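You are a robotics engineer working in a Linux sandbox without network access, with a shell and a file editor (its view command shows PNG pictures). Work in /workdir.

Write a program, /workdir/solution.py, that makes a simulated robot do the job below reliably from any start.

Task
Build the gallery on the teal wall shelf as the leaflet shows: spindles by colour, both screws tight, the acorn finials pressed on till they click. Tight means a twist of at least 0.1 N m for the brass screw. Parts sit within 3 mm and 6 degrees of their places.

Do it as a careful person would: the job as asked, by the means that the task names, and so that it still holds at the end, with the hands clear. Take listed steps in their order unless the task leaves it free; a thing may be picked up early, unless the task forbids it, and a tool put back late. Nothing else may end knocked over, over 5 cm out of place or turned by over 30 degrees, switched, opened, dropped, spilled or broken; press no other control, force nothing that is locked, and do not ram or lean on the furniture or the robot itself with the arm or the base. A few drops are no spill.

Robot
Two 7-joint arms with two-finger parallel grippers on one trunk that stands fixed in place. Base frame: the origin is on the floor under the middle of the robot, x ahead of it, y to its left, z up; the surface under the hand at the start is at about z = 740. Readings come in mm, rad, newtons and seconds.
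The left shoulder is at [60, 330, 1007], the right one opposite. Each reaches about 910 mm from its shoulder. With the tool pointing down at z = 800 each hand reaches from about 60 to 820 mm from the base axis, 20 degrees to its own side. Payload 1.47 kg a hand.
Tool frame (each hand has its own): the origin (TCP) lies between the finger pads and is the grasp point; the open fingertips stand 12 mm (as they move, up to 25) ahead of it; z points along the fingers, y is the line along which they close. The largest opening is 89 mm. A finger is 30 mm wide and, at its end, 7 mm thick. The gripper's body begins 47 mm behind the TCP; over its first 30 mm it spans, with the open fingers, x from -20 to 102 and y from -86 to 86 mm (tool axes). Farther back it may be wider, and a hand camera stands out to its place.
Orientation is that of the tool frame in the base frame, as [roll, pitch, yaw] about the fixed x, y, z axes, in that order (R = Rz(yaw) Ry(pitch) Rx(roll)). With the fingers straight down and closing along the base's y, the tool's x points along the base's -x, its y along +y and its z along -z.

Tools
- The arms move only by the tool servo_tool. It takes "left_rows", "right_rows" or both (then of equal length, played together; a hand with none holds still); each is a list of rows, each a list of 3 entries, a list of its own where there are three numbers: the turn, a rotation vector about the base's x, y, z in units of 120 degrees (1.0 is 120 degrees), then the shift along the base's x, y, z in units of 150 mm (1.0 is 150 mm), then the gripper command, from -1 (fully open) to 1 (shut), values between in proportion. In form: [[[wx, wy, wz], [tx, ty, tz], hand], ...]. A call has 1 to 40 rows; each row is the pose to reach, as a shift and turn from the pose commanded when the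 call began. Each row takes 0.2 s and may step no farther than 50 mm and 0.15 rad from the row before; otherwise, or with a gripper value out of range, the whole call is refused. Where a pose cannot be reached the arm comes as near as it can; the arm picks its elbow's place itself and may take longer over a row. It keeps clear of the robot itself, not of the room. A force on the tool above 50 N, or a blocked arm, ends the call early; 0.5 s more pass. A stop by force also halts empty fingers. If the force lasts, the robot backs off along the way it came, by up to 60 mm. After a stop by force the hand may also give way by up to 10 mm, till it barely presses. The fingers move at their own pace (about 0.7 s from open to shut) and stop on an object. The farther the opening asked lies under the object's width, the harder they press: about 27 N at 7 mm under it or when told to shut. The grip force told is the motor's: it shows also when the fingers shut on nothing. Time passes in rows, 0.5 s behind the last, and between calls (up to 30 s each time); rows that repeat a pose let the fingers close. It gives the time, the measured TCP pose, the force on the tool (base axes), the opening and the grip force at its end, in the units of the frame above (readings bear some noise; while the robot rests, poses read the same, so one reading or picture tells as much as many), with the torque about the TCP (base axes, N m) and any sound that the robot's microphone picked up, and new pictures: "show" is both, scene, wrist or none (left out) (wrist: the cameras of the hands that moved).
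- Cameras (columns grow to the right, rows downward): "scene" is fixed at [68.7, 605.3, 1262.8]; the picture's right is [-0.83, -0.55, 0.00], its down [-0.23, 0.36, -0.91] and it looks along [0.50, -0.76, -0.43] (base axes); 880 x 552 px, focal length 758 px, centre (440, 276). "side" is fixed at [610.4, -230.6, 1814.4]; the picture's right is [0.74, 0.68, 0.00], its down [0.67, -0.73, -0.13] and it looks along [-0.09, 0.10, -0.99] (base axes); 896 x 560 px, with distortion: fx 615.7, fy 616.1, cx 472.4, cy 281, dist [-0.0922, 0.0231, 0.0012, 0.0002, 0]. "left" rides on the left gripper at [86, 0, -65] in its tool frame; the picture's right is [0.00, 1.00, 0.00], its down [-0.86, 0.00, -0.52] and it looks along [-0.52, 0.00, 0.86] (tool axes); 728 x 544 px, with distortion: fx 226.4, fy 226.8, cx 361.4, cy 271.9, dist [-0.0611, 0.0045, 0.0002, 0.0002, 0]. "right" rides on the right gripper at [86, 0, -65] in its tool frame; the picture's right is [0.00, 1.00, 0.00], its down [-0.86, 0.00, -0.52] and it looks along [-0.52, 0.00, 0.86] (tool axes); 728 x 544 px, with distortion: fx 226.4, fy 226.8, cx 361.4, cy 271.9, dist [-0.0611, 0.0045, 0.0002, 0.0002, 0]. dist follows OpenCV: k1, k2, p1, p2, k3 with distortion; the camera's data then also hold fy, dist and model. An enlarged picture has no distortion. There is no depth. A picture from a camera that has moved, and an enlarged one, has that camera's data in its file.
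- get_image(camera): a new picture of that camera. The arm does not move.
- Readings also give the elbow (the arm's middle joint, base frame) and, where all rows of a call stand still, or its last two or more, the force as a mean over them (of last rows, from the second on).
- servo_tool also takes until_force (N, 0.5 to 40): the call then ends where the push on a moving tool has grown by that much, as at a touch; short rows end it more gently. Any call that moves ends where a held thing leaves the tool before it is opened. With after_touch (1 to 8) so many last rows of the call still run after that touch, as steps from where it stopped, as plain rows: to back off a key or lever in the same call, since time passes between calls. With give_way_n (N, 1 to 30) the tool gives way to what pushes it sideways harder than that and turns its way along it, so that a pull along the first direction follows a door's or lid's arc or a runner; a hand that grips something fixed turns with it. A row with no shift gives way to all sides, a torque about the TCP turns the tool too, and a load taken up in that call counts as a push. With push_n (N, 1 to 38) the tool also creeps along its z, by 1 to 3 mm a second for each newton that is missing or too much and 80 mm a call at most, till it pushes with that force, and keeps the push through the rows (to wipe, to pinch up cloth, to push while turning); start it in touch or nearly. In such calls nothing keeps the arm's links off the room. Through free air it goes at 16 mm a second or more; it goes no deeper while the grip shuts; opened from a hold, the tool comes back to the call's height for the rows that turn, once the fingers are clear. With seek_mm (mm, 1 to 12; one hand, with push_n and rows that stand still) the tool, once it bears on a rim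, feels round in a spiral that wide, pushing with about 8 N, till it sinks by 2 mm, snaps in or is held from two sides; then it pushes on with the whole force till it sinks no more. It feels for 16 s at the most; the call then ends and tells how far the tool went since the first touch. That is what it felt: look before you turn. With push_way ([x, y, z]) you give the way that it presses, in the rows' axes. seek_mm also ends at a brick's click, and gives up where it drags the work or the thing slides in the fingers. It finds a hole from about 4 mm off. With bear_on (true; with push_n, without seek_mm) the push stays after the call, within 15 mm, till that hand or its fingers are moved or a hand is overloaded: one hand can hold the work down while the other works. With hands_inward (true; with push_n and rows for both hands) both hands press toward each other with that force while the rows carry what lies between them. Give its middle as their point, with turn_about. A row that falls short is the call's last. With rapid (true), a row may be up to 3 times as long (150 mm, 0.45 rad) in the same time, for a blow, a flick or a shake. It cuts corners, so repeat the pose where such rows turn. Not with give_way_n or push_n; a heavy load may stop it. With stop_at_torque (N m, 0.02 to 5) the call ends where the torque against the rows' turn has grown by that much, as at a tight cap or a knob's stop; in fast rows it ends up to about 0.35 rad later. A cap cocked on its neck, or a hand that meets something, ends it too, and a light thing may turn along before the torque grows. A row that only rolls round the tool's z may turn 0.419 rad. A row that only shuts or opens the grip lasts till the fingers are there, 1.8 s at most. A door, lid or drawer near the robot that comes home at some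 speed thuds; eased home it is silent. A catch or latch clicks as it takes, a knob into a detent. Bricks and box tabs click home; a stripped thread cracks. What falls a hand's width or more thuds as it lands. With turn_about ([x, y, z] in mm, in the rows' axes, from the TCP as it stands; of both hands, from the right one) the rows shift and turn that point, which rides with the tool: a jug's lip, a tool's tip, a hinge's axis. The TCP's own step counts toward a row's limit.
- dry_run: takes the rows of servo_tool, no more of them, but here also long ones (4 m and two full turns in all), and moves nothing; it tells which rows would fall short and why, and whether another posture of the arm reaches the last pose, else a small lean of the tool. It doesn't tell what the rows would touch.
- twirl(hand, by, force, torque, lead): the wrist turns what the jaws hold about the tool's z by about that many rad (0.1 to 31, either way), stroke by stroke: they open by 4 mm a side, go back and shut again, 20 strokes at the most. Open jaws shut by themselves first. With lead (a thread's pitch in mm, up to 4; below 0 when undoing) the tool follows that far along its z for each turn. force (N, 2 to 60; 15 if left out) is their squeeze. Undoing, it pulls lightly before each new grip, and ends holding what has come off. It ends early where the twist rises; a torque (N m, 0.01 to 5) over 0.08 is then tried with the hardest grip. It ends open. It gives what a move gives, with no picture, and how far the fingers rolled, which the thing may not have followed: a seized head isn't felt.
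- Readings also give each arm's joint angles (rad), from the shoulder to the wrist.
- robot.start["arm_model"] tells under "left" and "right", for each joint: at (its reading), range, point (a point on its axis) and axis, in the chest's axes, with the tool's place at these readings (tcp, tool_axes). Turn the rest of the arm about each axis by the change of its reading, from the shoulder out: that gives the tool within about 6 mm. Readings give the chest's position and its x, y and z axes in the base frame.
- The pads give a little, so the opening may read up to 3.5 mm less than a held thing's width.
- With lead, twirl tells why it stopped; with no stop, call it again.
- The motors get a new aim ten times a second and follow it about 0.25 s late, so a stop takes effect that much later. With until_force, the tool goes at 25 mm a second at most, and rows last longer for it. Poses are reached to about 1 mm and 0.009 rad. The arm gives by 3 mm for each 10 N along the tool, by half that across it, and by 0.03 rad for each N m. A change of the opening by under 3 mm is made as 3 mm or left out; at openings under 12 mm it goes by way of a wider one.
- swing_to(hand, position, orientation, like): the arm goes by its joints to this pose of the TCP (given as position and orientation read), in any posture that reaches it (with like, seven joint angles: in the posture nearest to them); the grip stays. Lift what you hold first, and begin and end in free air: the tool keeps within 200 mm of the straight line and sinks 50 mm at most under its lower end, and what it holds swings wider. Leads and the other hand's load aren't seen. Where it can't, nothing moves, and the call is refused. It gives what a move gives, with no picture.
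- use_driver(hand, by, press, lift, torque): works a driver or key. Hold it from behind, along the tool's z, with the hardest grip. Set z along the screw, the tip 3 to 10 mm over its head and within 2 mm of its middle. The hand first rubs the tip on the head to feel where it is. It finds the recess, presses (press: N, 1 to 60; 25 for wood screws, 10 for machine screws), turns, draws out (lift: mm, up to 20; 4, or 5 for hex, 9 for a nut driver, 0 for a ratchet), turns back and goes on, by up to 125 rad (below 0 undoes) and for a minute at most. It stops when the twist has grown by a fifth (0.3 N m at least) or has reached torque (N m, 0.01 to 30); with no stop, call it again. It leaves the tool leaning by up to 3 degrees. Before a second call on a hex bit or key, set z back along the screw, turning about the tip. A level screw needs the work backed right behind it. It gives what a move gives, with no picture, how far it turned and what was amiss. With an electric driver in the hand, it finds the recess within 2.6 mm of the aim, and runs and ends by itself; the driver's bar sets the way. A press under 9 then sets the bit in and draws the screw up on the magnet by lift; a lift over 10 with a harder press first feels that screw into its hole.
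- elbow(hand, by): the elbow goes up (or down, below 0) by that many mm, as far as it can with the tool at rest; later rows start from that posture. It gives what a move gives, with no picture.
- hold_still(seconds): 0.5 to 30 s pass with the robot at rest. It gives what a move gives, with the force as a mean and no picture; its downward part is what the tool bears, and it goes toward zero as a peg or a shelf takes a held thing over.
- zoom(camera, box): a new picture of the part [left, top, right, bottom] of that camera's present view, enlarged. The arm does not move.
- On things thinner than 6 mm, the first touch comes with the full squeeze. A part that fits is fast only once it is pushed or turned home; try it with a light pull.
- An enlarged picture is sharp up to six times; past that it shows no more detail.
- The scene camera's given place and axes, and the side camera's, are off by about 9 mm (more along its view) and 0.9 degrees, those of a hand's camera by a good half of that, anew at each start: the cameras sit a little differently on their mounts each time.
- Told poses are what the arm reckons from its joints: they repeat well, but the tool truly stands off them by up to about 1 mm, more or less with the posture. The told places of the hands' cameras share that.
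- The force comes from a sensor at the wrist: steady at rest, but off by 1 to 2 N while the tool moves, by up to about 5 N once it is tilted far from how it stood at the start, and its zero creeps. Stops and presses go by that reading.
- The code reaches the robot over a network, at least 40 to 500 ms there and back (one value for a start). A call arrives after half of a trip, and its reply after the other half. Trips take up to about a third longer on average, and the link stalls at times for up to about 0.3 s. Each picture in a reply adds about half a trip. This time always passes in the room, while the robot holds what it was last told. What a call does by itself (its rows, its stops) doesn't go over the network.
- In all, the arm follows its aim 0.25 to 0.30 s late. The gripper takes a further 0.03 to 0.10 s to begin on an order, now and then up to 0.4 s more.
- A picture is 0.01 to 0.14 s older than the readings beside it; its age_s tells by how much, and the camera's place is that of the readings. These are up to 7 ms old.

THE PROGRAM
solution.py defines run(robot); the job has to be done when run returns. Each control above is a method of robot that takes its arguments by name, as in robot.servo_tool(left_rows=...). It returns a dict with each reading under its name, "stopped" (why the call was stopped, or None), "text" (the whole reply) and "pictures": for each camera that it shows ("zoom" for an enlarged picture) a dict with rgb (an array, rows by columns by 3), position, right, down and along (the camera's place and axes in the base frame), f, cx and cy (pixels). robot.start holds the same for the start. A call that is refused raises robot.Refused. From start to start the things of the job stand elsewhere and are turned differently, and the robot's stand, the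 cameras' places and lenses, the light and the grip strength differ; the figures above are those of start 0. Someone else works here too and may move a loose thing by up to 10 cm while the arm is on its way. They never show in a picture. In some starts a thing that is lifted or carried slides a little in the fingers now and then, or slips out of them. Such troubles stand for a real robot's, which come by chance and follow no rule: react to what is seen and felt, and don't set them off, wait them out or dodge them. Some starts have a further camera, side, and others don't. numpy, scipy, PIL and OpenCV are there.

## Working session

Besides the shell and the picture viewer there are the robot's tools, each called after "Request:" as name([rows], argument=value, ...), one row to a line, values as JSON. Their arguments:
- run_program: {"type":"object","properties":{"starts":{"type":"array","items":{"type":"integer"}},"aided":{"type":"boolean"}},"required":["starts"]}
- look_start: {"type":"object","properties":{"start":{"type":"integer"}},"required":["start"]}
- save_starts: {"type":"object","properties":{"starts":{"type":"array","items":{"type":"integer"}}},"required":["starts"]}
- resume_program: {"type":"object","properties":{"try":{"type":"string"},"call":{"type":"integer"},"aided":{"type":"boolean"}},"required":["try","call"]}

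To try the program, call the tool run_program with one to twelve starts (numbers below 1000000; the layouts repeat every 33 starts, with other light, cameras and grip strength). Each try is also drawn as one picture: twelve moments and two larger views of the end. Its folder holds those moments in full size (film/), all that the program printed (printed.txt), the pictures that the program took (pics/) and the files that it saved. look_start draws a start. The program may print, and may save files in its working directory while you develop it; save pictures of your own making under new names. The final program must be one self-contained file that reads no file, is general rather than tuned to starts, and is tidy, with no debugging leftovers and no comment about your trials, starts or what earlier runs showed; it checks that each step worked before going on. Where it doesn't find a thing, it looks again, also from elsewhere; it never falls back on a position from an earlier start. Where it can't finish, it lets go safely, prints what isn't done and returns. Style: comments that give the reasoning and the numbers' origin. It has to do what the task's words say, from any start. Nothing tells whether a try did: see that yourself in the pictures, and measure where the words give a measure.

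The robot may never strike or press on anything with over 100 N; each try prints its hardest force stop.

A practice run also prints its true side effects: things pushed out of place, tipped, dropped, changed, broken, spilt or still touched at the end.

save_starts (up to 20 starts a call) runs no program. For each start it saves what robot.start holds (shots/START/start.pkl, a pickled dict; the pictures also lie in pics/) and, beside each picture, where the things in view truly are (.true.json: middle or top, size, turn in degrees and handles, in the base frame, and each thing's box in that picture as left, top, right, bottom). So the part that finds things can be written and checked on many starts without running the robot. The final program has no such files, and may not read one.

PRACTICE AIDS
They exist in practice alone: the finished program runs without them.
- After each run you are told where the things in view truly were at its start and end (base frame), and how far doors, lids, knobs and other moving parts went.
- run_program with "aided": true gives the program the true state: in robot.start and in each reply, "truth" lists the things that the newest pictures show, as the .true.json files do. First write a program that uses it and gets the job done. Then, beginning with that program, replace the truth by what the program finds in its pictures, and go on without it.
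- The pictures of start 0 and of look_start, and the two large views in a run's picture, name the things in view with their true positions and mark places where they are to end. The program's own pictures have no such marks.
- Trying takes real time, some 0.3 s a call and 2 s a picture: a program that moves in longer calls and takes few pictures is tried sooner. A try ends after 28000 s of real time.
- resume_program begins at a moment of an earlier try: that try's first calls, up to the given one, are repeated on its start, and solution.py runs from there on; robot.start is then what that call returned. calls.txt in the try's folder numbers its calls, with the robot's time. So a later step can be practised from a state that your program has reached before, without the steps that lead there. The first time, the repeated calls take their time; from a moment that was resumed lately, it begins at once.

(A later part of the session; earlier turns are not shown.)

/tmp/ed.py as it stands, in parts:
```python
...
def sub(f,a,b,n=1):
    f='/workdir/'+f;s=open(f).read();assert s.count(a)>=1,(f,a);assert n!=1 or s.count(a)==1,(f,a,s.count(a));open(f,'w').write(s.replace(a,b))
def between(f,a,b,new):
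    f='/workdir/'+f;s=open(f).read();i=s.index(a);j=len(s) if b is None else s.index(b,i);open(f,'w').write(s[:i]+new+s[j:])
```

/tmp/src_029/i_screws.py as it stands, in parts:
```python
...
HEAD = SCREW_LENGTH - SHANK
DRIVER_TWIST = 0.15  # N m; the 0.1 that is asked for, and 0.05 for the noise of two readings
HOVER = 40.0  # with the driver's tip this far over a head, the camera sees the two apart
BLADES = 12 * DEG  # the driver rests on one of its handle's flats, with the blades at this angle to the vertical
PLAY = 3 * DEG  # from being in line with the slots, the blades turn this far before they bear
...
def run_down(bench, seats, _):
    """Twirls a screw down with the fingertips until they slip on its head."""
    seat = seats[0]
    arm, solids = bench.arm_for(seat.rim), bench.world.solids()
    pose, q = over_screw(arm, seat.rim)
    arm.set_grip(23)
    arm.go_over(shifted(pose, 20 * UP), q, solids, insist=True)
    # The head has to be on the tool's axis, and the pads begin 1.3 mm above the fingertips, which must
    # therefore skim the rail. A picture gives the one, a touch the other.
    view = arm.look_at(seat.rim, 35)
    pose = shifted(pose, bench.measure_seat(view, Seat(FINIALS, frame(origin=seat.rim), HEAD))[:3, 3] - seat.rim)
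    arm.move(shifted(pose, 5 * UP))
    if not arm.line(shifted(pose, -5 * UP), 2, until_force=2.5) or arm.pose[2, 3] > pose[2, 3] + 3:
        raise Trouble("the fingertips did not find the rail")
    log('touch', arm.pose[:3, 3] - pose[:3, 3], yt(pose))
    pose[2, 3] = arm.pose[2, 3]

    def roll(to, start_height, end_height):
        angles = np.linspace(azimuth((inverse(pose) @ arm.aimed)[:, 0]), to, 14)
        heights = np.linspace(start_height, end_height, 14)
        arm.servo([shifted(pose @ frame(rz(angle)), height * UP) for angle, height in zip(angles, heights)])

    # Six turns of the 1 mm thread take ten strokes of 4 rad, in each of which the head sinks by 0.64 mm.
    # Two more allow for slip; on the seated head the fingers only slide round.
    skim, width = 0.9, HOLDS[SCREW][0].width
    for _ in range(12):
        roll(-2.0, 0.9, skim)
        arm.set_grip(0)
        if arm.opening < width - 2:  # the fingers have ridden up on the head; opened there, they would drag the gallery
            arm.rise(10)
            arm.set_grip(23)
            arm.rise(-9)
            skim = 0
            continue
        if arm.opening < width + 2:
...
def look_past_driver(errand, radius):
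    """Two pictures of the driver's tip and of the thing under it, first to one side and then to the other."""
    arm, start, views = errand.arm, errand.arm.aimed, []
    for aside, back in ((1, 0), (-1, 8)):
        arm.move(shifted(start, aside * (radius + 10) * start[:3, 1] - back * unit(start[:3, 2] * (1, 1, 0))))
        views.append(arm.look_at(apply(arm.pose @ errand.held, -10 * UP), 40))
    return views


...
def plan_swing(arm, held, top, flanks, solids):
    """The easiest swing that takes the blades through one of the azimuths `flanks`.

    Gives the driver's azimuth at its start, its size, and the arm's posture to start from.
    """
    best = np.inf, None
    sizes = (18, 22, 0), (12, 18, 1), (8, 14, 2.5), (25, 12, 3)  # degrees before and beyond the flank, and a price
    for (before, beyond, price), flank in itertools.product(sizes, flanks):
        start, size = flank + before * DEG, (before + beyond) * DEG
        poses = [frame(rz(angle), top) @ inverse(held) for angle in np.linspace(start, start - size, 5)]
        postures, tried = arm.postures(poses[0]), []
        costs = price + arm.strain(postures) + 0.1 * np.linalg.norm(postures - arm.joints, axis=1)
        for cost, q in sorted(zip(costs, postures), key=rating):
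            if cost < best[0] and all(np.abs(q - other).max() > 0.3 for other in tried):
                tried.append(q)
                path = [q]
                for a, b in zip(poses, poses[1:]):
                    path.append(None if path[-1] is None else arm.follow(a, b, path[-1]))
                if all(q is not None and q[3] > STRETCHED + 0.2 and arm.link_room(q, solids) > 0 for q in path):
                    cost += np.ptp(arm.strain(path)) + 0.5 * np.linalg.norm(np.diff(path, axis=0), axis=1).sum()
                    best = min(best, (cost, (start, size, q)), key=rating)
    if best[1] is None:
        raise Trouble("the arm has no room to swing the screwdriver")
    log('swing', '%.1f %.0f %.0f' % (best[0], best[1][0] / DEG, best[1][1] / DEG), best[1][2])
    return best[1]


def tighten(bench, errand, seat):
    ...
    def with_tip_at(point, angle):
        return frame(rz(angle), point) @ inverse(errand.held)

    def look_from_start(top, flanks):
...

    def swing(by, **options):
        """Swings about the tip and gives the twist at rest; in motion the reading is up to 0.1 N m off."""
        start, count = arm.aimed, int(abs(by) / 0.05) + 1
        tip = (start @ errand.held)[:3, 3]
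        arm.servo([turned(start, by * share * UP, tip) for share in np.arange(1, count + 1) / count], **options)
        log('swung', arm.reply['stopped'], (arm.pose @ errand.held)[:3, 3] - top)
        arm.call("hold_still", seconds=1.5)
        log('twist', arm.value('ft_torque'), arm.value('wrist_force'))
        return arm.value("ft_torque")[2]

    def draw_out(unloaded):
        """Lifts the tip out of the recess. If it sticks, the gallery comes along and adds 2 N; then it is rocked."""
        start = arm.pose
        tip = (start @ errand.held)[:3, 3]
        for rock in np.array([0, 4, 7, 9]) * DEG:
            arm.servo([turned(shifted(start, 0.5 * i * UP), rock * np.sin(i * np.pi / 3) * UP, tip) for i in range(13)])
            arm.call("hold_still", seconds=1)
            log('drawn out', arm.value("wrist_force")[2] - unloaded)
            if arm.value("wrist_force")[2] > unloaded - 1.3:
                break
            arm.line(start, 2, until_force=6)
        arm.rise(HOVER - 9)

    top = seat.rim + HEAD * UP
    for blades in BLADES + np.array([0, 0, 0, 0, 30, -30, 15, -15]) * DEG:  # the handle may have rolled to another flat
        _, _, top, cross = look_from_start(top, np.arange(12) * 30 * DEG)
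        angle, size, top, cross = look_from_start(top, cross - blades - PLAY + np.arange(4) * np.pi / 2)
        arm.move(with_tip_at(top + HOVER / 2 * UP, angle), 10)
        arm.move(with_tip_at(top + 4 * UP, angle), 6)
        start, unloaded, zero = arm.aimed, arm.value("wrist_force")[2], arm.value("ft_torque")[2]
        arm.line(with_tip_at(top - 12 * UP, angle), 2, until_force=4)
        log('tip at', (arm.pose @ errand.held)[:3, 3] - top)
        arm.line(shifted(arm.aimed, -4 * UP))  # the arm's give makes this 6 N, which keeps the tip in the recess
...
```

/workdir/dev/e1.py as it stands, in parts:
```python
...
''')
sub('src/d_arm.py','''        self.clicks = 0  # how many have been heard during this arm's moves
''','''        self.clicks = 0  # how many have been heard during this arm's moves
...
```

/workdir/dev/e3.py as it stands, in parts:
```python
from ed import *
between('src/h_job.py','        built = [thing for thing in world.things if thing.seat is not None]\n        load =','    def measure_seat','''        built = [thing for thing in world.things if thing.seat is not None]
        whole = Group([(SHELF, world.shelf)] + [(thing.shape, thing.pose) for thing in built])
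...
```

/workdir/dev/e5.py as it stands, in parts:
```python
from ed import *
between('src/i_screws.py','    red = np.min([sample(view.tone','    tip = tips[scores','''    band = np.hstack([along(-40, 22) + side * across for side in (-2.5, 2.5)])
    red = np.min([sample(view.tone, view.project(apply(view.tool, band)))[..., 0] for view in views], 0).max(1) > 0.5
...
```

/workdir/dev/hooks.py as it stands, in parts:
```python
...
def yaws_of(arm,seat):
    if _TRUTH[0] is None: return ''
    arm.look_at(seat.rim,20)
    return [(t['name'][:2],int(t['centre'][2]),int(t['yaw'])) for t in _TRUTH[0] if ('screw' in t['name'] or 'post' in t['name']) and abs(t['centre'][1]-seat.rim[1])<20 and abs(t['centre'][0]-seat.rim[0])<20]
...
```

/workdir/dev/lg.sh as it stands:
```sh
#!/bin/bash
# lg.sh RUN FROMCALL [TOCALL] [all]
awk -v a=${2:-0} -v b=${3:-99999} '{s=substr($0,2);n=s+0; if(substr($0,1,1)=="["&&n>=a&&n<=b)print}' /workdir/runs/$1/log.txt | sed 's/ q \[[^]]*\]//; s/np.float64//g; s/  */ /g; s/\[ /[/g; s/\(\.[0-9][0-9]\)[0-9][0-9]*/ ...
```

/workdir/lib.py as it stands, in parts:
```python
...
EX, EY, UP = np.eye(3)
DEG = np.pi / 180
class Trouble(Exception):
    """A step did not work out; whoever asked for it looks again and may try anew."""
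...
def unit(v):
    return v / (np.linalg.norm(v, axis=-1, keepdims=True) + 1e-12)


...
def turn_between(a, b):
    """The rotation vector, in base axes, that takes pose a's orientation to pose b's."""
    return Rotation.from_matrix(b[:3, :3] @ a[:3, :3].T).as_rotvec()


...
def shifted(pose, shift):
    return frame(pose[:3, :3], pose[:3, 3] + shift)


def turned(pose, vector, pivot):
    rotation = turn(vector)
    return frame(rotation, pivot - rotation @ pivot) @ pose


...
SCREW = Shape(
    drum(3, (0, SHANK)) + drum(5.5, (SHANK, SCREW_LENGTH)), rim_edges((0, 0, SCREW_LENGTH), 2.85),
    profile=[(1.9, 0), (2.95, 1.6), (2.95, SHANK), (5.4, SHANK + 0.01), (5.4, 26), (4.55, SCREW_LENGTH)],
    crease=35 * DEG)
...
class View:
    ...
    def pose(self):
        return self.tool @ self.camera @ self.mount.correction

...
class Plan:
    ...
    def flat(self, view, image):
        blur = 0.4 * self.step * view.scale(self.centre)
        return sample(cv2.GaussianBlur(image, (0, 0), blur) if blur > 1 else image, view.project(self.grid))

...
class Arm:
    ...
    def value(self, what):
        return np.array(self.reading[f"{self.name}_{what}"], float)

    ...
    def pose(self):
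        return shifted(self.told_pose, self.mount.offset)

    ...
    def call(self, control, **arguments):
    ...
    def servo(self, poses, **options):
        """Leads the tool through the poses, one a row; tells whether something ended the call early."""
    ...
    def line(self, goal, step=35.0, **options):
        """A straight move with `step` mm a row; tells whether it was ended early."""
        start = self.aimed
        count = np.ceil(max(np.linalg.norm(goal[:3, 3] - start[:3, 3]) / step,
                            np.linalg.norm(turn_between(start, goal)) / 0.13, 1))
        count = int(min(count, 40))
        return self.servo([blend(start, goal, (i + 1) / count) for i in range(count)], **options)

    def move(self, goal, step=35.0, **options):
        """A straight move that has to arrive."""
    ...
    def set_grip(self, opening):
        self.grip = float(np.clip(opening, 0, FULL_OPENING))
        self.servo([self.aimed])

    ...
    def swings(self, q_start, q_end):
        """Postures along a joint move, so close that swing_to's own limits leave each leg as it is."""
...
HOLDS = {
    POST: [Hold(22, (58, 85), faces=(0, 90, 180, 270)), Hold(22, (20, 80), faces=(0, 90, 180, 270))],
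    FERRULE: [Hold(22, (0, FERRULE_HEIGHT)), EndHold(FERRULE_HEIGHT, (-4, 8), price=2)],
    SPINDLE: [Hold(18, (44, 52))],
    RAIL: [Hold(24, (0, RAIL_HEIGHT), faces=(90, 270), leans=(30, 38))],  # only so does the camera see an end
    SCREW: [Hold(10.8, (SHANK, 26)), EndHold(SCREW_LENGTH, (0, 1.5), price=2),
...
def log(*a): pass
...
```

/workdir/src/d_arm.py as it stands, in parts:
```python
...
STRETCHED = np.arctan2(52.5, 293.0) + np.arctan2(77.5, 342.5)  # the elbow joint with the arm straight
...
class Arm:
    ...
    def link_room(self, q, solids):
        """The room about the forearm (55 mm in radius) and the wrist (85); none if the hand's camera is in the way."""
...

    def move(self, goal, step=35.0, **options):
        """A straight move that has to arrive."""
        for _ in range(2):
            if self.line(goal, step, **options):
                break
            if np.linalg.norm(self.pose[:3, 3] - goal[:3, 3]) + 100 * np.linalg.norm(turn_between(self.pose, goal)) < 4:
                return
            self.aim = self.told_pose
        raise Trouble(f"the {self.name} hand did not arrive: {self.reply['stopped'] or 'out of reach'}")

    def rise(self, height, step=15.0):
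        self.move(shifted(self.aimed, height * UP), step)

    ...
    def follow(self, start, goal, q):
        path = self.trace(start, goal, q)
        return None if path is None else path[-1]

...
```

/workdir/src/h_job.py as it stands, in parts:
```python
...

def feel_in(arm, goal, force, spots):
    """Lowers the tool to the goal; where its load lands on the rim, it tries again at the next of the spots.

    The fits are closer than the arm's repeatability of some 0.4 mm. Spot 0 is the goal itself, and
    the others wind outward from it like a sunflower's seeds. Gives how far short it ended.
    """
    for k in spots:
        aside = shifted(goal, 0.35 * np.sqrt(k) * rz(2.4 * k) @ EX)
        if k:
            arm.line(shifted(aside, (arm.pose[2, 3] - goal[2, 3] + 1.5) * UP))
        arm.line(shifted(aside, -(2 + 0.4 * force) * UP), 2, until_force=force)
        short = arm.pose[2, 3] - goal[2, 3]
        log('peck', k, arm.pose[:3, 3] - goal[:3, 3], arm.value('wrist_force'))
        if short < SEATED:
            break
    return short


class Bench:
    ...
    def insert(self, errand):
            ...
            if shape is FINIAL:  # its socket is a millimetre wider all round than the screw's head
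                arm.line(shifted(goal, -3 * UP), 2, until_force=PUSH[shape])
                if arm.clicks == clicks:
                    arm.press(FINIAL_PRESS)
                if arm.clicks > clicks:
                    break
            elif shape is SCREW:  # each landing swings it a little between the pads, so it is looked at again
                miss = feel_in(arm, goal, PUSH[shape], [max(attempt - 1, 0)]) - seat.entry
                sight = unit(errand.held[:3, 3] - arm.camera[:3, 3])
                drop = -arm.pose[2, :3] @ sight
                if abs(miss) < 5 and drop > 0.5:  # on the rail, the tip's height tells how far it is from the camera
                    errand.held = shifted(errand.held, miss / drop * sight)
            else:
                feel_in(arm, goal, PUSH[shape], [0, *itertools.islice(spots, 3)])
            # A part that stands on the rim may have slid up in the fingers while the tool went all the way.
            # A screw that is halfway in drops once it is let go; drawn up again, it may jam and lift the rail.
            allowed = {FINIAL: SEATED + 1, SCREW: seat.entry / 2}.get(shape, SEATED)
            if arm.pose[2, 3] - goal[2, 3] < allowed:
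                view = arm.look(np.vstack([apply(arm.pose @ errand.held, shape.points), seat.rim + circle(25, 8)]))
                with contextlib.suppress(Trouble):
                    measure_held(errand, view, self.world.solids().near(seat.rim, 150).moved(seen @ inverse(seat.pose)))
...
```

```bash
cd /workdir; python3 - <<'E'
import sys; sys.path.insert(0,'dev')
from ed import *
sub('src/h_job.py','''def feel_in(arm, goal, force, spots):''','''def correct_depth(errand, miss):
    """A picture leaves open how far the part's foot is from the camera; a touch that came `miss` too high tells it."""
    sight = unit(errand.held[:3, 3] - errand.arm.camera[:3, 3])
    drop = -errand.arm.pose[2, :3] @ sight
    if drop > 0.5:
        errand.held = shifted(errand.held, miss / drop * sight)


def feel_in(arm, goal, force, spots):''')
sub('src/h_job.py','''                sight = unit(errand.held[:3, 3] - arm.camera[:3, 3])
                drop = -arm.pose[2, :3] @ sight
                if abs(miss) < 5 and drop > 0.5:  # on the rail, the tip's height tells how far it is from the camera
                    errand.held = shifted(errand.held, miss / drop * sight)
''','''                if abs(miss) < 5:  # it stands on the rail
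                    correct_depth(errand, miss)
''')
between('src/i_screws.py','''    # Six turns of the 1 mm thread''','''        roll(-2.0, 0.9, skim)''','''    # Six turns of the 1 mm thread take ten strokes of 4 rad, in each of which the head sinks by 0.64 mm, and more
    # if the fingers slip. On the seated head they slide round, with a twist that stands out from the noise.
    skim, width, stalls = 0.9, HOLDS[SCREW][0].width, 0
    for stroke in range(16):
''')
sub('src/i_screws.py','''        arm.set_grip(23)
        log('stroke', yaws_of(arm, seat))
''','''        loaded = arm.value("ft_torque")[2]
        arm.set_grip(23)
        log('stroke', yaws_of(arm, seat))
        stalls += stroke >= 9 and loaded - arm.value("ft_torque")[2] > 0.035
        if stalls == 2:
            break
''')
between('src/i_screws.py','''    def swing(by, **options):''','''    def draw_out(unloaded):''','''    def swing(start, first, last, **options):
        """Swings about the tip and gives the twist at rest; in motion the reading is up to 0.1 N m off."""
        tip, angles = (start @ errand.held)[:3, 3], np.linspace(first, last, int(abs(last - first) / 0.05) + 2)
        arm.servo([turned(start, angle * UP, tip) for angle in angles[1:]], **options)
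        log('swung', arm.reply['stopped'], (arm.pose @ errand.held)[:3, 3] - top)
        arm.call("hold_still", seconds=1.5)
        log('twist', arm.value('ft_torque'), arm.value('wrist_force'))
        return arm.value("ft_torque")[2]

    def twist_after(size, zero):
        """Turns the screw by up to that angle; gives the twist that it took."""
        start, done = arm.aimed, 0
        for _ in range(3):  # a jolt of the tip can end the swing as the twist does
            loaded = swing(start, -done, -size, stop_at_torque=0.5)
            done = np.linalg.norm(turn_between(start, arm.aimed))
            if done > size - 3 * DEG or loaded - zero > 2 * DRIVER_TWIST:
                break
        # A tip that still bore on the slots would lift the gallery, whose posts stand loose in the shelf.
        # Five degrees back it is free in its play. That also gives the sensor's zero, which drifts as the hand swings.
        free = swing(arm.aimed, 0, 5 * DEG)
        return loaded - free - (free - zero) / max(done / (5 * DEG) - 1, 1)

''')
between('src/i_screws.py','''    top = seat.rim + HEAD * UP
    for blades''','''        draw_out(unloaded)
        log('TWIST\'''','''    # A swing that turns nothing may have missed the slots: the handle can have rolled to another flat.
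    top, guesses = seat.rim + HEAD * UP, itertools.cycle(BLADES + np.array([0, 0, 30, -30, 0, 15, -15]) * DEG)
    blades, before = None, None
    for _ in range(10):
        _, _, top, cross = look_from_start(top, np.arange(12) * 30 * DEG)
        if before is None or np.cos(4 * (cross - before)) > np.cos(4 * 5 * DEG):
            blades = next(guesses)
        angle, size, top, before = look_from_start(top, cross - blades - PLAY + np.arange(4) * np.pi / 2)
        arm.move(with_tip_at(top + HOVER / 2 * UP, angle), 10)
        arm.move(with_tip_at(top + 4 * UP, angle), 6)
        unloaded, zero = arm.value("wrist_force")[2], arm.value("ft_torque")[2]
        arm.line(with_tip_at(top - 12 * UP, angle), 2, until_force=4)
        log('tip at', (arm.pose @ errand.held)[:3, 3] - top)
        miss = (arm.pose @ errand.held)[2, 3] - top[2] + HEAD / 2  # the recess takes the tip halfway into the head
        if abs(miss) > HEAD / 2 + 0.7:  # neither on the head nor on the rail: the handle has slid in the fingers
            correct_depth(errand, miss)
        arm.line(shifted(arm.aimed, -4 * UP))  # the arm's give makes this 6 N, which keeps the tip in the recess
        twist = twist_after(size, zero)
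''')
E
sed -n '/^def tighten/,$p' src/i_screws.py | tail -32; W=170 dev/lg.sh 029_start59 690 735 all | cut -c1-170
```

```text
            arm.servo([turned(shifted(start, 0.5 * i * UP), rock * np.sin(i * np.pi / 3) * UP, tip) for i in range(13)])
            arm.call("hold_still", seconds=1)
            log('drawn out', arm.value("wrist_force")[2] - unloaded)
            if arm.value("wrist_force")[2] > unloaded - 1.3:
                break
            arm.line(start, 2, until_force=6)
        arm.rise(HOVER - 9)

    # A swing that turns nothing may have missed the slots: the handle can have rolled to another flat.
    top, guesses = seat.rim + HEAD * UP, itertools.cycle(BLADES + np.array([0, 0, 30, -30, 0, 15, -15]) * DEG)
    blades, before = None, None
    for _ in range(10):
        _, _, top, cross = look_from_start(top, np.arange(12) * 30 * DEG)
        if before is None or np.cos(4 * (cross - before)) > np.cos(4 * 5 * DEG):
            blades = next(guesses)
        angle, size, top, before = look_from_start(top, cross - blades - PLAY + np.arange(4) * np.pi / 2)
        arm.move(with_tip_at(top + HOVER / 2 * UP, angle), 10)
        arm.move(with_tip_at(top + 4 * UP, angle), 6)
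        unloaded, zero = arm.value("wrist_force")[2], arm.value("ft_torque")[2]
        arm.line(with_tip_at(top - 12 * UP, angle), 2, until_force=4)
        log('tip at', (arm.pose @ errand.held)[:3, 3] - top)
        miss = (arm.pose @ errand.held)[2, 3] - top[2] + HEAD / 2  # the recess takes the tip halfway into the head
        if abs(miss) > HEAD / 2 + 0.7:  # neither on the head nor on the rail: the handle has slid in the fingers
            correct_depth(errand, miss)
        arm.line(shifted(arm.aimed, -4 * UP))  # the arm's give makes this 6 N, which keeps the tip in the recess
        twist = twist_after(size, zero)
        draw_out(unloaded)
        log('TWIST', twist, yaws_of(arm, seat))
        if twist > DRIVER_TWIST:
            seat.fast = True
            return
    raise Trouble("the screwdriver does not get a screw tight")
690 r swing_to p [708.5 191.9 1059.4] yaw 88 tilt 75 w 31.7 22.8 F [-0.1 -0.9 -1.6] T [0.11 -0.02 0. ] 
691 r sv 1 p [718.8 191.3 1060. ] yaw 88 tilt 75 w 31.7 23.0 F [-0.4 -0.3 -1.8] T [0.11 -0.04 -0.03] ['right hand out of reach, approached as far as the arm can: row 1 (r
692 r sv 1 p [719.1 190.9 1059.7] yaw 88 tilt 75 w 31.7 22.9 F [-0.4 -0.1 -1.2] T [0.02 -0.04 -0.02] ['right hand out of reach, approached as far as the arm can: row 1 (r
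693 r sv 2 p [717.6 189.6 1073.5] yaw 88 tilt 75 w 31.7 23.0 F [-0.2 -0.3 -1.5] T [0.08 -0.03 0. ] ['right hand out of reach, approached as far as the arm can: row 2 (row
694 r sv 2 p [715.7 189.8 1080.5] yaw 88 tilt 75 w 31.7 23.0 F [-0.2 -0.2 -1.5] T [0.06 -0.04 0. ] ['right hand out of reach, approached as far as the arm can: row 2 (row
695 r swing_to p [799.2 -272. 900.4] yaw -90 tilt -11 w 32.0 23.0 F [0.2 0.2 -1.4] T [-0.06 -0.01 0.02] 
696 r sv 3 p [819.4 -271.1 818.5] yaw -90 tilt -11 w 32.0 23.0 F [-0.1 -0.1 -2.2] T [-0.03 -0.08 0.01] 
697 r sv 22 {'until_force': 3} p [820. -270.5 780.7] yaw -90 tilt -11 w 32.0 22.2 F [0.2 0. -0.6] T [-0.04 -0.03 0.02] STOP22 force 
697 peck 0 [0.5 -0.23 0.31] [0.2 0. -0.6]
698 r sv 1 p [819.9 -270.5 780.7] yaw -90 tilt -11 w 41.3 0.0 F [0. -0.2 -0.9] T [0.04 -0.06 0.02] 
699 r sv 4 p [819.3 -270.4 829. ] yaw -90 tilt -11 w 41.3 0.0 F [0.1 -0.4 -0.7] T [0.07 -0.03 0.03] 
699 TROUBLE the right hand did not arrive: out of reach 
699 CHECKPOINT 699 15 cpu 234
700 r sv 11 p [764. -198.9 886.3] yaw -15 tilt 19 w 41.3 0.1 F [0. -0.4 -0.7] T [0.04 -0.05 0.03] 
702 view 135 right f 226
702 inspect screwdriver [823.01 -212.48 761.34] [-0. -1. 0.07] [0.91 462.58 1. ] moved [-0.27 1.28 -0.42]
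702 plan right Hold 4.0 [818.53 -266.59 781.52] yaw -89 tilt -11 45 -> [708.35 206.87 855.88] yaw 45 tilt 75
703 r sv 1 p [764.3 -198.9 886.5] yaw -15 tilt 19 w 45.1 0.0 F [0.1 0.1 -0.7] T [-0.03 -0.05 0. ] 
704 r sv 11 p [818.6 -266.4 830.6] yaw -89 tilt -11 w 45.1 0.1 F [0.2 -0.2 -0.5] T [0.02 -0.02 0.02] 
706 view 136 right f 364
706 approach [822.97 -213.28 761.22] [-0. -1. 0.06] 0.92 1.04
707 r sv 7 {'until_force': 4} p [818.8 -266.9 780.9] yaw -89 tilt -11 w 45.1 0.0 F [0.3 -0.5 -0.7] T [0.08 -0.02 0.04] 
708 r sv 1 p [818.9 -267. 781.2] yaw -89 tilt -11 w 32.3 22.7 F [0. -0.3 -0.5] T [0.03 0. 0.04] 
708 picked [-147.98 -0.1 56.79] [0.97 0. -0.25] [0. -0.3 -0.5]
709 r sv 4 p [818.6 -267.5 821.6] yaw -89 tilt -11 w 32.3 22.9 F [0.1 0.1 -2.1] T [-0.02 -0.05 0.01] 
709 swing 2.3 18 40 [1.2 1.07 -1.07 1.33 -0.61 -0.45 1.41]
710 r swing_to p [864.7 -94.6 941.9] yaw -28 tilt 48 w 32.3 22.9 F [0.1 -0.2 -1.6] T [-0.02 -0.1 0.03] 
711 r swing_to p [693.5 197.7 1056.7] yaw 33 tilt 75 w 32.3 22.8 F [-0.1 -0.8 -1.7] T [0.07 -0.12 0.1 ] 
712 r sv 1 p [702.3 185.2 1057. ] yaw 33 tilt 75 w 32.3 23.1 F [0.2 -0.3 -1.9] T [0.07 -0.14 0.06] 
714 view 137 right f 1245
715 r sv 1 p [679.5 205.9 1055.9] yaw 33 tilt 75 w 32.3 23.7 F [-0.1 -0.4 -1.2] T [0.02 -0.05 0.08] 
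717 view 138 right f 1245
717 driver 1.89 0.74 [-147.6 0. 58.24] [-1.5 0. ]
717 head 0.87 [0.46 0.94 -0.01]
717 CROSS -7.62 
717 swing 6.7 75 22 [0.18 1.28 1.01 0.67 0.35 0.84 -1.46]
718 r sv 4 p [679.7 205.4 1165.4] yaw 33 tilt 75 w 32.3 23.1 F [0.1 -0.4 -2.3] T [0.09 -0.15 0.05] 
719 r swing_to p [708.6 196.1 1061.1] yaw 49 tilt 52 w 32.3 22.7 F [-0.2 -0.1 -1.6] T [0.07 -0.1 0.03] 
720 r swing_to p [673.9 162.2 1166.9] yaw 90 tilt 74 w 32.3 22.8 F [-0.2 -0.6 -1.3] T [0.05 -0.04 -0.01] 
721 r sv 4 p [708.9 190.6 1057.7] yaw 90 tilt 74 w 32.3 22.9 F [-0.1 0.2 -1.5] T [0.06 -0.03 0.02] 
722 r sv 1 p [710.5 190.7 1056.9] yaw 90 tilt 74 w 32.3 22.8 F [-0.3 -0.7 -1.8] T [0.13 -0.03 -0.02] ['right hand out of reach, approached as far as the arm can: row 1 (r
723 r sv 1 p [710.6 190.3 1056.7] yaw 90 tilt 74 w 32.3 23.2 F [-0.1 -0.7 -1.6] T [0.1 -0.03 0. ] ['right hand out of reach, approached as far as the arm can: row 1 (row 
724 r sv 2 p [709.2 189.3 1070.7] yaw 90 tilt 74 w 32.3 22.9 F [-0.3 -0.5 -1.4] T [0.06 -0.04 -0.02] ['right hand out of reach, approached as far as the arm can: row 2 (r
725 r sv 2 p [707.9 189.1 1077.2] yaw 90 tilt 74 w 32.3 22.9 F [-0.2 -0.6 -1.6] T [0.1 -0.04 0. ] ['right hand out of reach, approached as far as the arm can: row 2 (row 
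725 REFUSED swing_to swing_to was refused: it found no way there; nothing moved
726 r swing_to p [770.6 45.4 956. ] yaw 15 tilt 18 w 32.3 22.4 F [-0.1 -0.2 -1.6] T [0.06 -0.09 0.01] 
727 r swing_to p [818. -268. 902.] yaw -89 tilt -12 w 32.3 23.3 F [0.2 -0.3 -1.4] T [0.01 -0.01 0.04] 
728 r sv 3 p [818.4 -267.5 821.5] yaw -90 tilt -12 w 32.3 23.2 F [0.3 -0.3 -1.6] T [0.01 -0.02 0.03] 
729 r sv 22 {'until_force': 3} p [818.3 -267.7 781.1] yaw -90 tilt -12 w 32.3 23.3 F [0.6 0. -0.6] T [-0.01 -0.05 0.04] STOP22 force 
729 peck 0 [0.18 -0.3 -0.19] [0.6 0. -0.6]
730 r sv 1 p [818.2 -267.7 781. ] yaw -90 tilt -12 w 41.6 0.1 F [-0.1 -0.5 -0.7] T [0.08 -0.08 0.04] 
731 r sv 4 p [817.7 -267.1 829.9] yaw -90 tilt -12 w 41.6 0.0 F [0.5 -0.3 -0.7] T [0.06 0.01 0.05] 
731 TROUBLE the right hand did not arrive: out of reach 
731 CHECKPOINT 731 15 cpu 241
732 r sv 11 p [763.9 -199.9 885.9] yaw -15 tilt 19 w 41.6 0.0 F [0.4 -0.5 -0.6] T [0.05 0. 0.03] 
734 view 139 right f 227
734 inspect screwdriver [823.6 -213.07 761.18] [-0.02 -1. 0.05] [0.92 462.61 1. ] moved [0.29 0.76 -0.11]
734 plan right Hold 6.2 [819.43 -267.18 780.27] yaw -90 tilt -12 45 -> [708.35 206.87 855.88] yaw 15 tilt 75
735 r sv 1 p [764.4 -199.4 886.5] yaw -15 tilt 19 w 44.8 0.0 F [0.3 -0.5 -0.7] T [0.04 -0.02 0.04] 
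```

```bash
cd /workdir; python3 - <<'E'
import sys; sys.path.insert(0,'dev')
from ed import *
between('src/d_arm.py','''    def move(self, goal, step=35.0, **options):''','''    def rise(self''','''    def reach(self, goal, step=35.0):
        """A straight move as far as the arm gets; tells whether it arrived."""
        for _ in range(2):
            if self.line(goal, step):
                break
            if np.linalg.norm(self.pose[:3, 3] - goal[:3, 3]) + 100 * np.linalg.norm(turn_between(self.pose, goal)) < 4:
                return True
            self.aim = self.told_pose
        return False

    def move(self, goal, step=35.0):
        """A straight move that has to arrive."""
        if not self.reach(goal, step):
            raise Trouble(f"the {self.name} hand did not arrive: {self.reply['stopped'] or 'out of reach'}")

''')
sub('src/i_screws.py','''        arm.move(shifted(start, aside * (radius + 10)''','''        arm.reach(shifted(start, aside * (radius + 10)''')
sub('src/i_screws.py','''                if all(q is not None and q[3] > STRETCHED + 0.2 and arm.link_room(q, solids) > 0 for q in path):
''','''                if (all(q is not None and q[3] > STRETCHED + 0.2 and arm.link_room(q, solids) > 0 for q in path)
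                        and arm.follow(poses[0], shifted(poses[0], HOVER * UP), q) is not None):
''')
E
grep -n "\.move(.*until\|\.move(.*=" src/*.py | grep -v "def " | head; W=170 dev/lg.sh 029_start82 640 690 all | cut -c1-170
```

```text
640 l sv 14 p [610.5 5.6 879. ] yaw 86 tilt -0 w 22.7 0.1 F [-0.2 0.5 0.1] T [-0.05 -0.02 0.02] 
641 l sv 1 p [610.4 5.6 879.3] yaw 86 tilt -0 w 10.9 27.8 F [-0.8 1.2 2.1] T [-0.09 -0.02 0.02] 
642 l sv 14 p [609.8 6.1 879.3] yaw -144 tilt -0 w 10.2 27.9 F [-1.3 1.2 4. ] T [-0.08 -0.03 0.09] 
643 l sv 1 p [609.5 6.1 879.1] yaw -144 tilt -0 w 22.7 0.1 F [-0.2 0.8 0.5] T [-0.1 -0.01 0.01] 
643 stroke 
644 l sv 14 p [609.5 5.6 879. ] yaw 86 tilt -0 w 22.7 0.0 F [-0.5 0.6 0.4] T [-0.06 -0.04 0.02] 
645 l sv 1 p [609.5 5.6 879.1] yaw 86 tilt -0 w 10.9 28.0 F [-0.5 0.4 0.6] T [-0.04 -0.04 0.02] 
646 l sv 14 p [609.5 6.2 879.3] yaw -144 tilt 0 w 10.2 27.9 F [-0.8 0.8 1.4] T [-0.13 -0.04 0.03] 
647 l sv 1 p [609.8 5.1 879. ] yaw -144 tilt 0 w 22.4 0.2 F [-0.5 -0.6 2.3] T [-0.06 0.02 0.02] 
647 stroke 
648 l sv 2 p [609.4 6.1 903. ] yaw -144 tilt 0 w 22.7 0.1 F [-0.3 0.7 0.1] T [-0.08 -0.03 0.01] 
650 view 126 left f 1272
650 seat [0.95 180.79] [0.88 -0.38 -0.36] [-0.59 -4.8 -1.84]
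650 SEATED? screw 0.95 [0.38 0.29 -0.45] [-1.55 2.15 0.01]
650 CHECKPOINT 650 15 cpu 175
651 l swing_to p [567.3 418.6 991. ] yaw -44 tilt -5 w 22.7 0.1 F [-0.2 0.8 0.2] T [-0.1 -0.02 0.02] 
652 l swing_to p [290.1 619.7 1027.1] yaw 60 tilt -0 w 22.7 0.0 F [-0.3 0.9 0.2] T [-0.11 -0.02 0.02] 
653 r sv 14 p [670.9 -383.9 882.7] yaw -30 tilt 20 w 23.0 0.1 F [2.5 -1.3 -1.1] T [0.14 0.32 0.01] 
655 view 127 right f 226
655 inspect screwdriver [722.65 -412.71 760.89] [-0.01 -1. 0.06] [1. 466.25 1. ] moved [-0.25 0.43 0.08]
655 plan right Hold 2.0 [722.3 -466.95 774.69] yaw -90 tilt -11 45 -> [607.45 -263.2 855.17] yaw -60 tilt 75
656 r sv 1 p [670.9 -384. 882.7] yaw -29 tilt 20 w 45.1 0.1 F [2.4 -1.2 -1. ] T [0.13 0.33 0.01] 
657 r sv 10 p [721.6 -466.6 822.5] yaw -91 tilt -11 w 45.1 0.1 F [0.8 -1.4 -0.5] T [0.2 0.16 0.04] 
659 view 128 right f 357
659 approach [723.09 -413.78 760.76] [-0.01 -1. 0.06] 0.87 1.38
660 r sv 7 {'until_force': 4} p [722. -467.6 774.2] yaw -90 tilt -11 w 45.1 0.1 F [1.2 -1.1 0.1] T [0.15 0.21 0.05] 
661 r sv 1 p [722.2 -467.9 775.2] yaw -90 tilt -11 w 33.3 27.2 F [0.5 -1.2 2.3] T [0.19 0.2 0.04] 
661 picked [-149.83 -0.32 50.22] [0.97 -0. -0.25] [0.5 -1.2 2.3]
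662 r sv 4 p [722.3 -467.6 814.5] yaw -90 tilt -11 w 33.3 27.7 F [0.8 -1.2 -1.9] T [0.16 0.15 0.03] 
662 swing 1.5 78 40 [-0.25 0.33 -0.1 1.88 1.31 1.54 -2.23]
662 REFUSED swing_to swing_to was refused: it found no way there; nothing moved
663 REFUSED swing_to a part has slipped out of the right hand
664 r sv 2 p [702.3 -440.3 872.1] yaw -62 tilt -8 w 0.0 23.3 F [1.3 -1.3 -0.7] T [0.19 0.21 0.1 ] 
665 r sv 1 p [702.2 -441. 872.2] yaw -62 tilt -8 w 44.8 0.0 F [1.4 -1.4 -0.4] T [0.2 0.23 0.11] 
666 r sv 8 p [646.6 -425.2 922.3] yaw -14 tilt 20 w 44.8 0.0 F [2.5 -1.5 -1.2] T [0.18 0.34 0.05] 
668 view 129 right f 417
668 TROUBLE a part has slipped out of the right hand 
668 CHECKPOINT 668 15 cpu 183
669 r sv 3 p [645. -425.9 1000.5] yaw -15 tilt 20 w 44.8 0.1 F [2. -1. -0.4] T [0.13 0.31 0.04] 
671 view 130 right f 415
671 search screwdriver [702.3 -440.3 748.17] 1
672 r sv 4 p [647.1 -393.9 883.7] yaw -15 tilt 20 w 44.8 0.1 F [2.1 -1.7 -1. ] T [0.22 0.28 0.08] 
674 view 131 right f 227
674 inspect screwdriver [703.53 -407.1 760.52] [0.26 -0.96 0.06] [1. 465.66 1. ] moved [-0.33 0.74 -0.13]
674 plan right Hold 3.6 [717.69 -459.68 774.82] yaw -75 tilt -12 45 -> [607.45 -263.2 855.17] yaw 75 tilt 75
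675 r sv 1 p [646.8 -394. 883.4] yaw -15 tilt 20 w 44.8 0.1 F [2.1 -1.6 -0.7] T [0.2 0.31 0.07] 
676 r sv 10 p [717.4 -460.2 822.8] yaw -75 tilt -11 w 44.8 0.0 F [1. -1.4 -0.6] T [0.18 0.2 0.03] 
678 view 132 right f 359
678 approach [703.62 -408.23 760.46] [0.26 -0.96 0.06] 0.90 1.15
679 r sv 6 {'until_force': 4} p [717.3 -460.5 775.1] yaw -75 tilt -11 w 44.8 0.1 F [1.3 -0.9 -0.3] T [0.14 0.22 0.04] 
680 r sv 1 p [717.7 -461.4 775.1] yaw -75 tilt -11 w 33.3 28.2 F [1.2 -0.8 -0.3] T [0.11 0.22 0.04] 
680 picked [-150.63 -0.42 50.69] [0.97 0. -0.25] [1.2 -0.8 -0.3]
681 r sv 4 p [717.3 -461.4 815.5] yaw -75 tilt -11 w 33.3 27.9 F [0.9 -0.8 -1.1] T [0.08 0.16 0.03] 
681 swing 1.5 78 40 [-0.22 0.33 -0.14 1.89 1.32 1.55 -2.23]
682 r sv 22 p [604.2 -274.3 1057.5] yaw 78 tilt 76 w 33.3 27.8 F [0.6 -0.9 -1.6] T [0.13 0.06 0.13] 
683 r sv 1 p [619.4 -277.8 1057. ] yaw 77 tilt 76 w 33.3 27.9 F [0.6 -1.1 -1.2] T [0.07 0.07 0.13] 
685 view 133 right f 1243
686 r sv 1 p [588.3 -279. 1057.3] yaw 78 tilt 76 w 33.3 27.8 F [0.8 -0.5 -1.3] T [0.09 0.09 0.17] 
688 view 134 right f 1245
688 driver 1.77 0.74 [-150.19 -1.25 52.38] [-1.75 -1.25]
688 head 0.91 [-0.41 1.13 -0.01]
688 CROSS -31.80 
688 swing 2.2 61 40 [-1.28 0.22 1.07 2.17 1.39 1.06 -2.23]
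689 r swing_to p [601.7 -272.2 1056.8] yaw 61 tilt 75 w 33.3 28.0 F [1. -1. -1.4] T [0.11 0.06 0.22] 
690 r sv 1 p [614.7 -278.9 1057.3] yaw 61 tilt 75 w 33.3 27.8 F [1.1 -0.7 -2.2] T [0.19 0.02 0.21] 
```

```bash
cd /workdir; W=170 dev/lg.sh 029_start54 574 604 all | cut -c1-170;  grep -n "plan \|TROUBLE\|inspect\|INSERTED" runs/029_start54/log.txt | tail -32 | cut -c1-200
```

```text
574 r sv 1 p [557.4 -63.5 882.1] yaw 144 tilt 0 w 10.4 26.0 F [0.1 -0.3 1.2] T [0.08 -0.02 -0.02] 
575 r sv 14 p [557.8 -63.4 881.5] yaw -85 tilt 0 w 10.4 25.8 F [0.2 -0.1 1.1] T [0. 0. -0.02] 
576 r sv 1 p [556.9 -62.9 881.5] yaw -85 tilt 0 w 23.2 0.1 F [0. -0.1 1.1] T [0.02 -0.01 -0.02] 
576 stroke 
577 r sv 14 p [557.1 -63.6 882.2] yaw 144 tilt 0 w 23.2 0.0 F [0.3 0. 0.8] T [-0.01 0.03 -0.02] 
578 r sv 1 p [557.1 -63.4 882.2] yaw 144 tilt 0 w 10.4 26.3 F [0.2 0. 0.9] T [0.01 0. -0.02] 
579 r sv 14 p [557.2 -63.4 881.4] yaw -85 tilt 0 w 10.4 25.6 F [0.2 -0.2 1. ] T [0.07 0.05 -0.02] 
580 r sv 1 p [557.2 -63.5 881.4] yaw -85 tilt 0 w 23.2 0.1 F [0.4 -0.3 1. ] T [0.04 0.05 -0.02] 
580 stroke 
581 r sv 14 p [557.2 -63.5 881.6] yaw 144 tilt -0 w 23.2 0.0 F [0.1 -0.1 1. ] T [0.01 0.01 -0.03] 
582 r sv 1 p [557.1 -63.3 881.8] yaw 144 tilt 0 w 10.4 26.3 F [0.2 -0.2 1. ] T [0.03 0.01 -0.02] 
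583 r sv 14 p [557.6 -63. 881. ] yaw -85 tilt 0 w 10.4 25.7 F [0.4 0.2 1. ] T [0.05 0.01 0.02] 
584 r sv 1 p [557.6 -63.1 880.9] yaw -85 tilt 0 w 23.2 0.0 F [0.2 -0.2 1.1] T [0.04 0.02 -0.02] 
584 stroke 
585 r sv 14 p [557.4 -62.7 881.8] yaw 144 tilt -0 w 23.2 0.0 F [0.2 -0.5 0.9] T [0.06 0.02 -0.02] 
586 r sv 1 p [557.3 -62.7 883.5] yaw 144 tilt -0 w 0.0 19.8 F [-0.4 -0.4 4. ] T [0.03 -0.01 -0.02] 
587 r sv 1 p [557. -63.5 891.6] yaw 144 tilt -0 w 0.0 18.6 F [0. -0.5 1. ] T [0.07 0. -0.02] STOP1 the held thing left the tool; the commanded pose is now the 
587 TROUBLE the right hand did not arrive: STOP1 the held thing left the tool; the commanded pose is now the measured one 
587 CHECKPOINT 587 15 cpu 196
588 r sv 1 p [557.2 -63.6 891.8] yaw 144 tilt -0 w 22.8 0.0 F [0.1 -0.4 1. ] T [0.05 0.01 -0.02] 
589 r sv 16 p [557.8 -62.5 900. ] yaw 30 tilt 0 w 22.8 0.1 F [-0.1 -0.1 1.2] T [0.01 -0.03 -0.02] 
591 view 125 right f 955
591 seat [0.98 208.21] [0.84 0.29 -0.21] [0.08 0.13 -0.78]
592 r sv 1 p [558.9 -62.9 885.1] yaw 30 tilt 0 w 22.8 0.1 F [0.2 -0.3 0.8] T [0.03 0.01 -0.02] 
593 r sv 5 {'until_force': 2.5} p [559.3 -62.8 880.4] yaw 30 tilt -0 w 22.8 0.1 F [0. -0.2 1.5] T [0.02 0.02 -0.03] STOP5 force 
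593 touch [0.28 -0.02 0.16] yaw 30 tilt -0
594 r sv 14 p [558.6 -63.1 881.3] yaw 144 tilt 0 w 22.8 0.0 F [0.1 -0.1 1.1] T [0.01 0. -0.02] 
595 r sv 1 p [558.6 -63. 881.4] yaw 144 tilt 0 w 10.8 26.0 F [0. -0.5 1. ] T [-0.01 -0.01 -0.01] 
596 r sv 14 p [558.8 -62.3 880.5] yaw -85 tilt -0 w 10.4 25.6 F [-0.4 0.3 1. ] T [-0.02 0.05 0.03] 
597 r sv 1 p [558.9 -62.3 880.5] yaw -85 tilt -0 w 23.2 0.1 F [0. 0. 1.1] T [0. -0.01 -0.02] 
597 stroke 
598 r sv 14 p [558.9 -62.8 880.7] yaw 144 tilt -0 w 23.2 0.0 F [0.1 -0.2 0.8] T [0.05 0.01 -0.01] 
599 r sv 1 p [558.6 -62.9 881.4] yaw 144 tilt -0 w 10.4 26.2 F [0.1 -1.1 1.1] T [0.03 0.02 -0.02] 
600 r sv 14 p [558.5 -62. 880.6] yaw -85 tilt -0 w 10.4 26.0 F [0.1 0.1 1. ] T [0.03 -0.04 0.04] 
601 r sv 1 p [558.6 -62.3 880.6] yaw -85 tilt -0 w 23.2 0.0 F [-0.1 -0.3 0.8] T [0.04 -0.03 -0.02] 
601 stroke 
602 r sv 14 p [558.6 -62.4 881. ] yaw 145 tilt 0 w 23.2 0.1 F [-0.4 -0.3 1.1] T [0.04 -0.05 -0.02] 
603 r sv 1 p [558.6 -62.7 881.6] yaw 144 tilt 0 w 10.4 26.0 F [-0.2 -1. 1.2] T [0.05 -0.04 -0.02] 
604 r sv 14 p [558.7 -62.6 880.7] yaw -85 tilt -0 w 10.4 26.1 F [-0.1 0.5 1.1] T [0.04 0.01 0.05] 
502:[427  823.6] inspect rail [414.8  135.04 757.49] [ 0. -0.  1.] [  1.   686.82   0.71] moved [0.99 0.06 0.27]
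503:[427  823.6] plan left Hold 3.6 [414.86 134.4  779.53] yaw 96 tilt 30 36 -> [558.    71.92 839.46] yaw -90 tilt 30
525:[445  858.5] INSERTED rail [ 0.7  -0.51 -0.79] [-0.3  0.2  0.3] 0
545:[463  898.0] inspect screw [ 518.04 -135.96  753.79] [-0.84  0.53  0.12] [ 1.   95.01  0.86] moved [-0.02 -0.59 -0.02]
546:[463  898.0] plan right Hold 2.4 [ 499.97 -124.46  775.28] yaw 148 tilt -0 18.8 -> [558.18 -63.08 837.96] yaw 90 tilt 83
568:[481  929.2] INSERTED screw [ 0.08  0.38 -0.4 ] [ 0.5 -0.3  1.3] 0
582:[493  954.7] inspect screw [ 612.2  -189.98  753.81] [-0.73 -0.68  0.12] [ 1.   97.04  0.88] moved [ 0.2   0.12 -0.01]
583:[493  954.7] plan right Hold 6.5 [ 611.9  -190.26  776.06] yaw -137 tilt 0 18.8 -> [473.65  -2.84 752.17] yaw 180 tilt -0
605:[514 1006.3] inspect screw [459.88  -2.48 753.01] [-0.99  0.02  0.12] [ 1.  94.   0.9] moved [-0.02 -0.35 -0.01]
606:[514 1006.3] plan left Hold 2.0 [438.49  -2.12 775.28] yaw 179 tilt 0 22.8 -> [557.83 206.92 837.96] yaw -90 tilt 83
627:[531 1036.3] INSERTED screw [ 0.34 -0.49 -1.19] [-0.2  0.2  0.5] 0
697:[587 1170.1] TROUBLE the right hand did not arrive: stopped in row 1 (right hand): the held thing left the tool; the commanded pose is now the measured one 
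853:[712 1456.0] inspect screwdriver [ 673.54 -212.9   761.94] [-0.   -1.    0.07] [  0.99 470.1    1.  ] moved [ 0.07  0.72 -0.12]
854:[712 1456.0] plan right Hold 1.9 [ 673.27 -267.11  775.85] yaw -90 tilt -11 45 -> [558.18 -63.08 856.46] yaw -30 tilt 75
947:[786 1594.8] inspect screwdriver [ 671.74 -212.8   762.19] [-0.02 -1.    0.06] [  0.89 469.76   1.  ] moved [-1.62  1.71  0.19]
953:[791 1615.5] inspect finial [ 613.51 -235.64  759.44] [ 0.83  0.55 -0.08] [  0.98 145.67   0.61] moved [-0.45  0.17  0.04]
954:[791 1615.5] plan right Hold 4.6 [ 617.4  -233.05  775.58] yaw 34 tilt -5 33.2 -> [558.18 -63.08 855.46] yaw 105 tilt 90
974:[808 1651.3] INSERTED finial [ 0.01  0.87 -2.29] [0.7 0.  4. ] 1
982:[815 1669.9] inspect finial [ 561.93 -237.17  759.24] [ 0.97 -0.22 -0.08] [  0.99 149.12   0.85] moved [-0.17 -0.12 -0.03]
983:[815 1669.9] plan right EndHold 4.9 [ 561.93 -237.17  775.42] yaw 77 tilt 0 41 -> [472.76   4.39 760.7 ] yaw 120 tilt 0
1002:[833 1719.6] inspect finial [460.02  -2.5  759.45] [ 0.87  0.49 -0.08] [  0.97 149.75   0.95] moved [ 0.74  0.42 -0.2 ]
1003:[833 1719.6] plan right EndHold 4.9 [460.02  -2.5  775.62] yaw 120 tilt 0 41 -> [472.76   4.39 760.7 ] yaw 120 tilt 0
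1020:[849 1764.5] inspect finial [461.5   -2.61 759.44] [ 0.86  0.5  -0.08] [  0.97 149.64   0.95] moved [ 1.28 -0.1   0.41]
1021:[849 1764.5] plan right EndHold 4.9 [461.5   -2.61 775.62] yaw 120 tilt 0 41 -> [472.76   4.39 760.7 ] yaw 120 tilt 0
1038:[865 1808.6] inspect finial [460.95  -3.23 759.33] [ 0.86  0.5  -0.07] [  0.98 149.5    0.91] moved [ 0.72  0.27 -0.  ]
1039:[865 1808.6] plan right EndHold 4.9 [460.95  -3.23 775.5 ] yaw 120 tilt 0 41 -> [472.76   4.39 760.7 ] yaw 120 tilt 0
1052:[876 1833.6] TROUBLE no grip takes a finial to its place 
1061:[884 1863.2] inspect finial [460.91  -3.06 758.63] [ 0.87  0.5  -0.07] [  1.   150.51   0.67] moved [ 0.34 -0.63  0.01]
1062:[884 1863.2] plan left EndHold 5.0 [460.91  -3.06 774.81] yaw -60 tilt 0 41 -> [453.03   9.67 760.7 ] yaw -150 tilt 0
1079:[900 1902.0] inspect finial [460.08  -3.75 758.3 ] [ 0.5  -0.86 -0.06] [  1.   104.77   0.84] moved [ 0.53 -0.99 -0.01]
1080:[900 1902.0] plan left Hold 4.4 [461.82  -6.75 775.26] yaw -60 tilt -0 33.2 -> [557.83 206.92 855.46] yaw -120 tilt 93
1100:[917 1935.4] INSERTED finial [-0.   -1.04 -1.95] [-1.3 -1.9  4.9] 1
```

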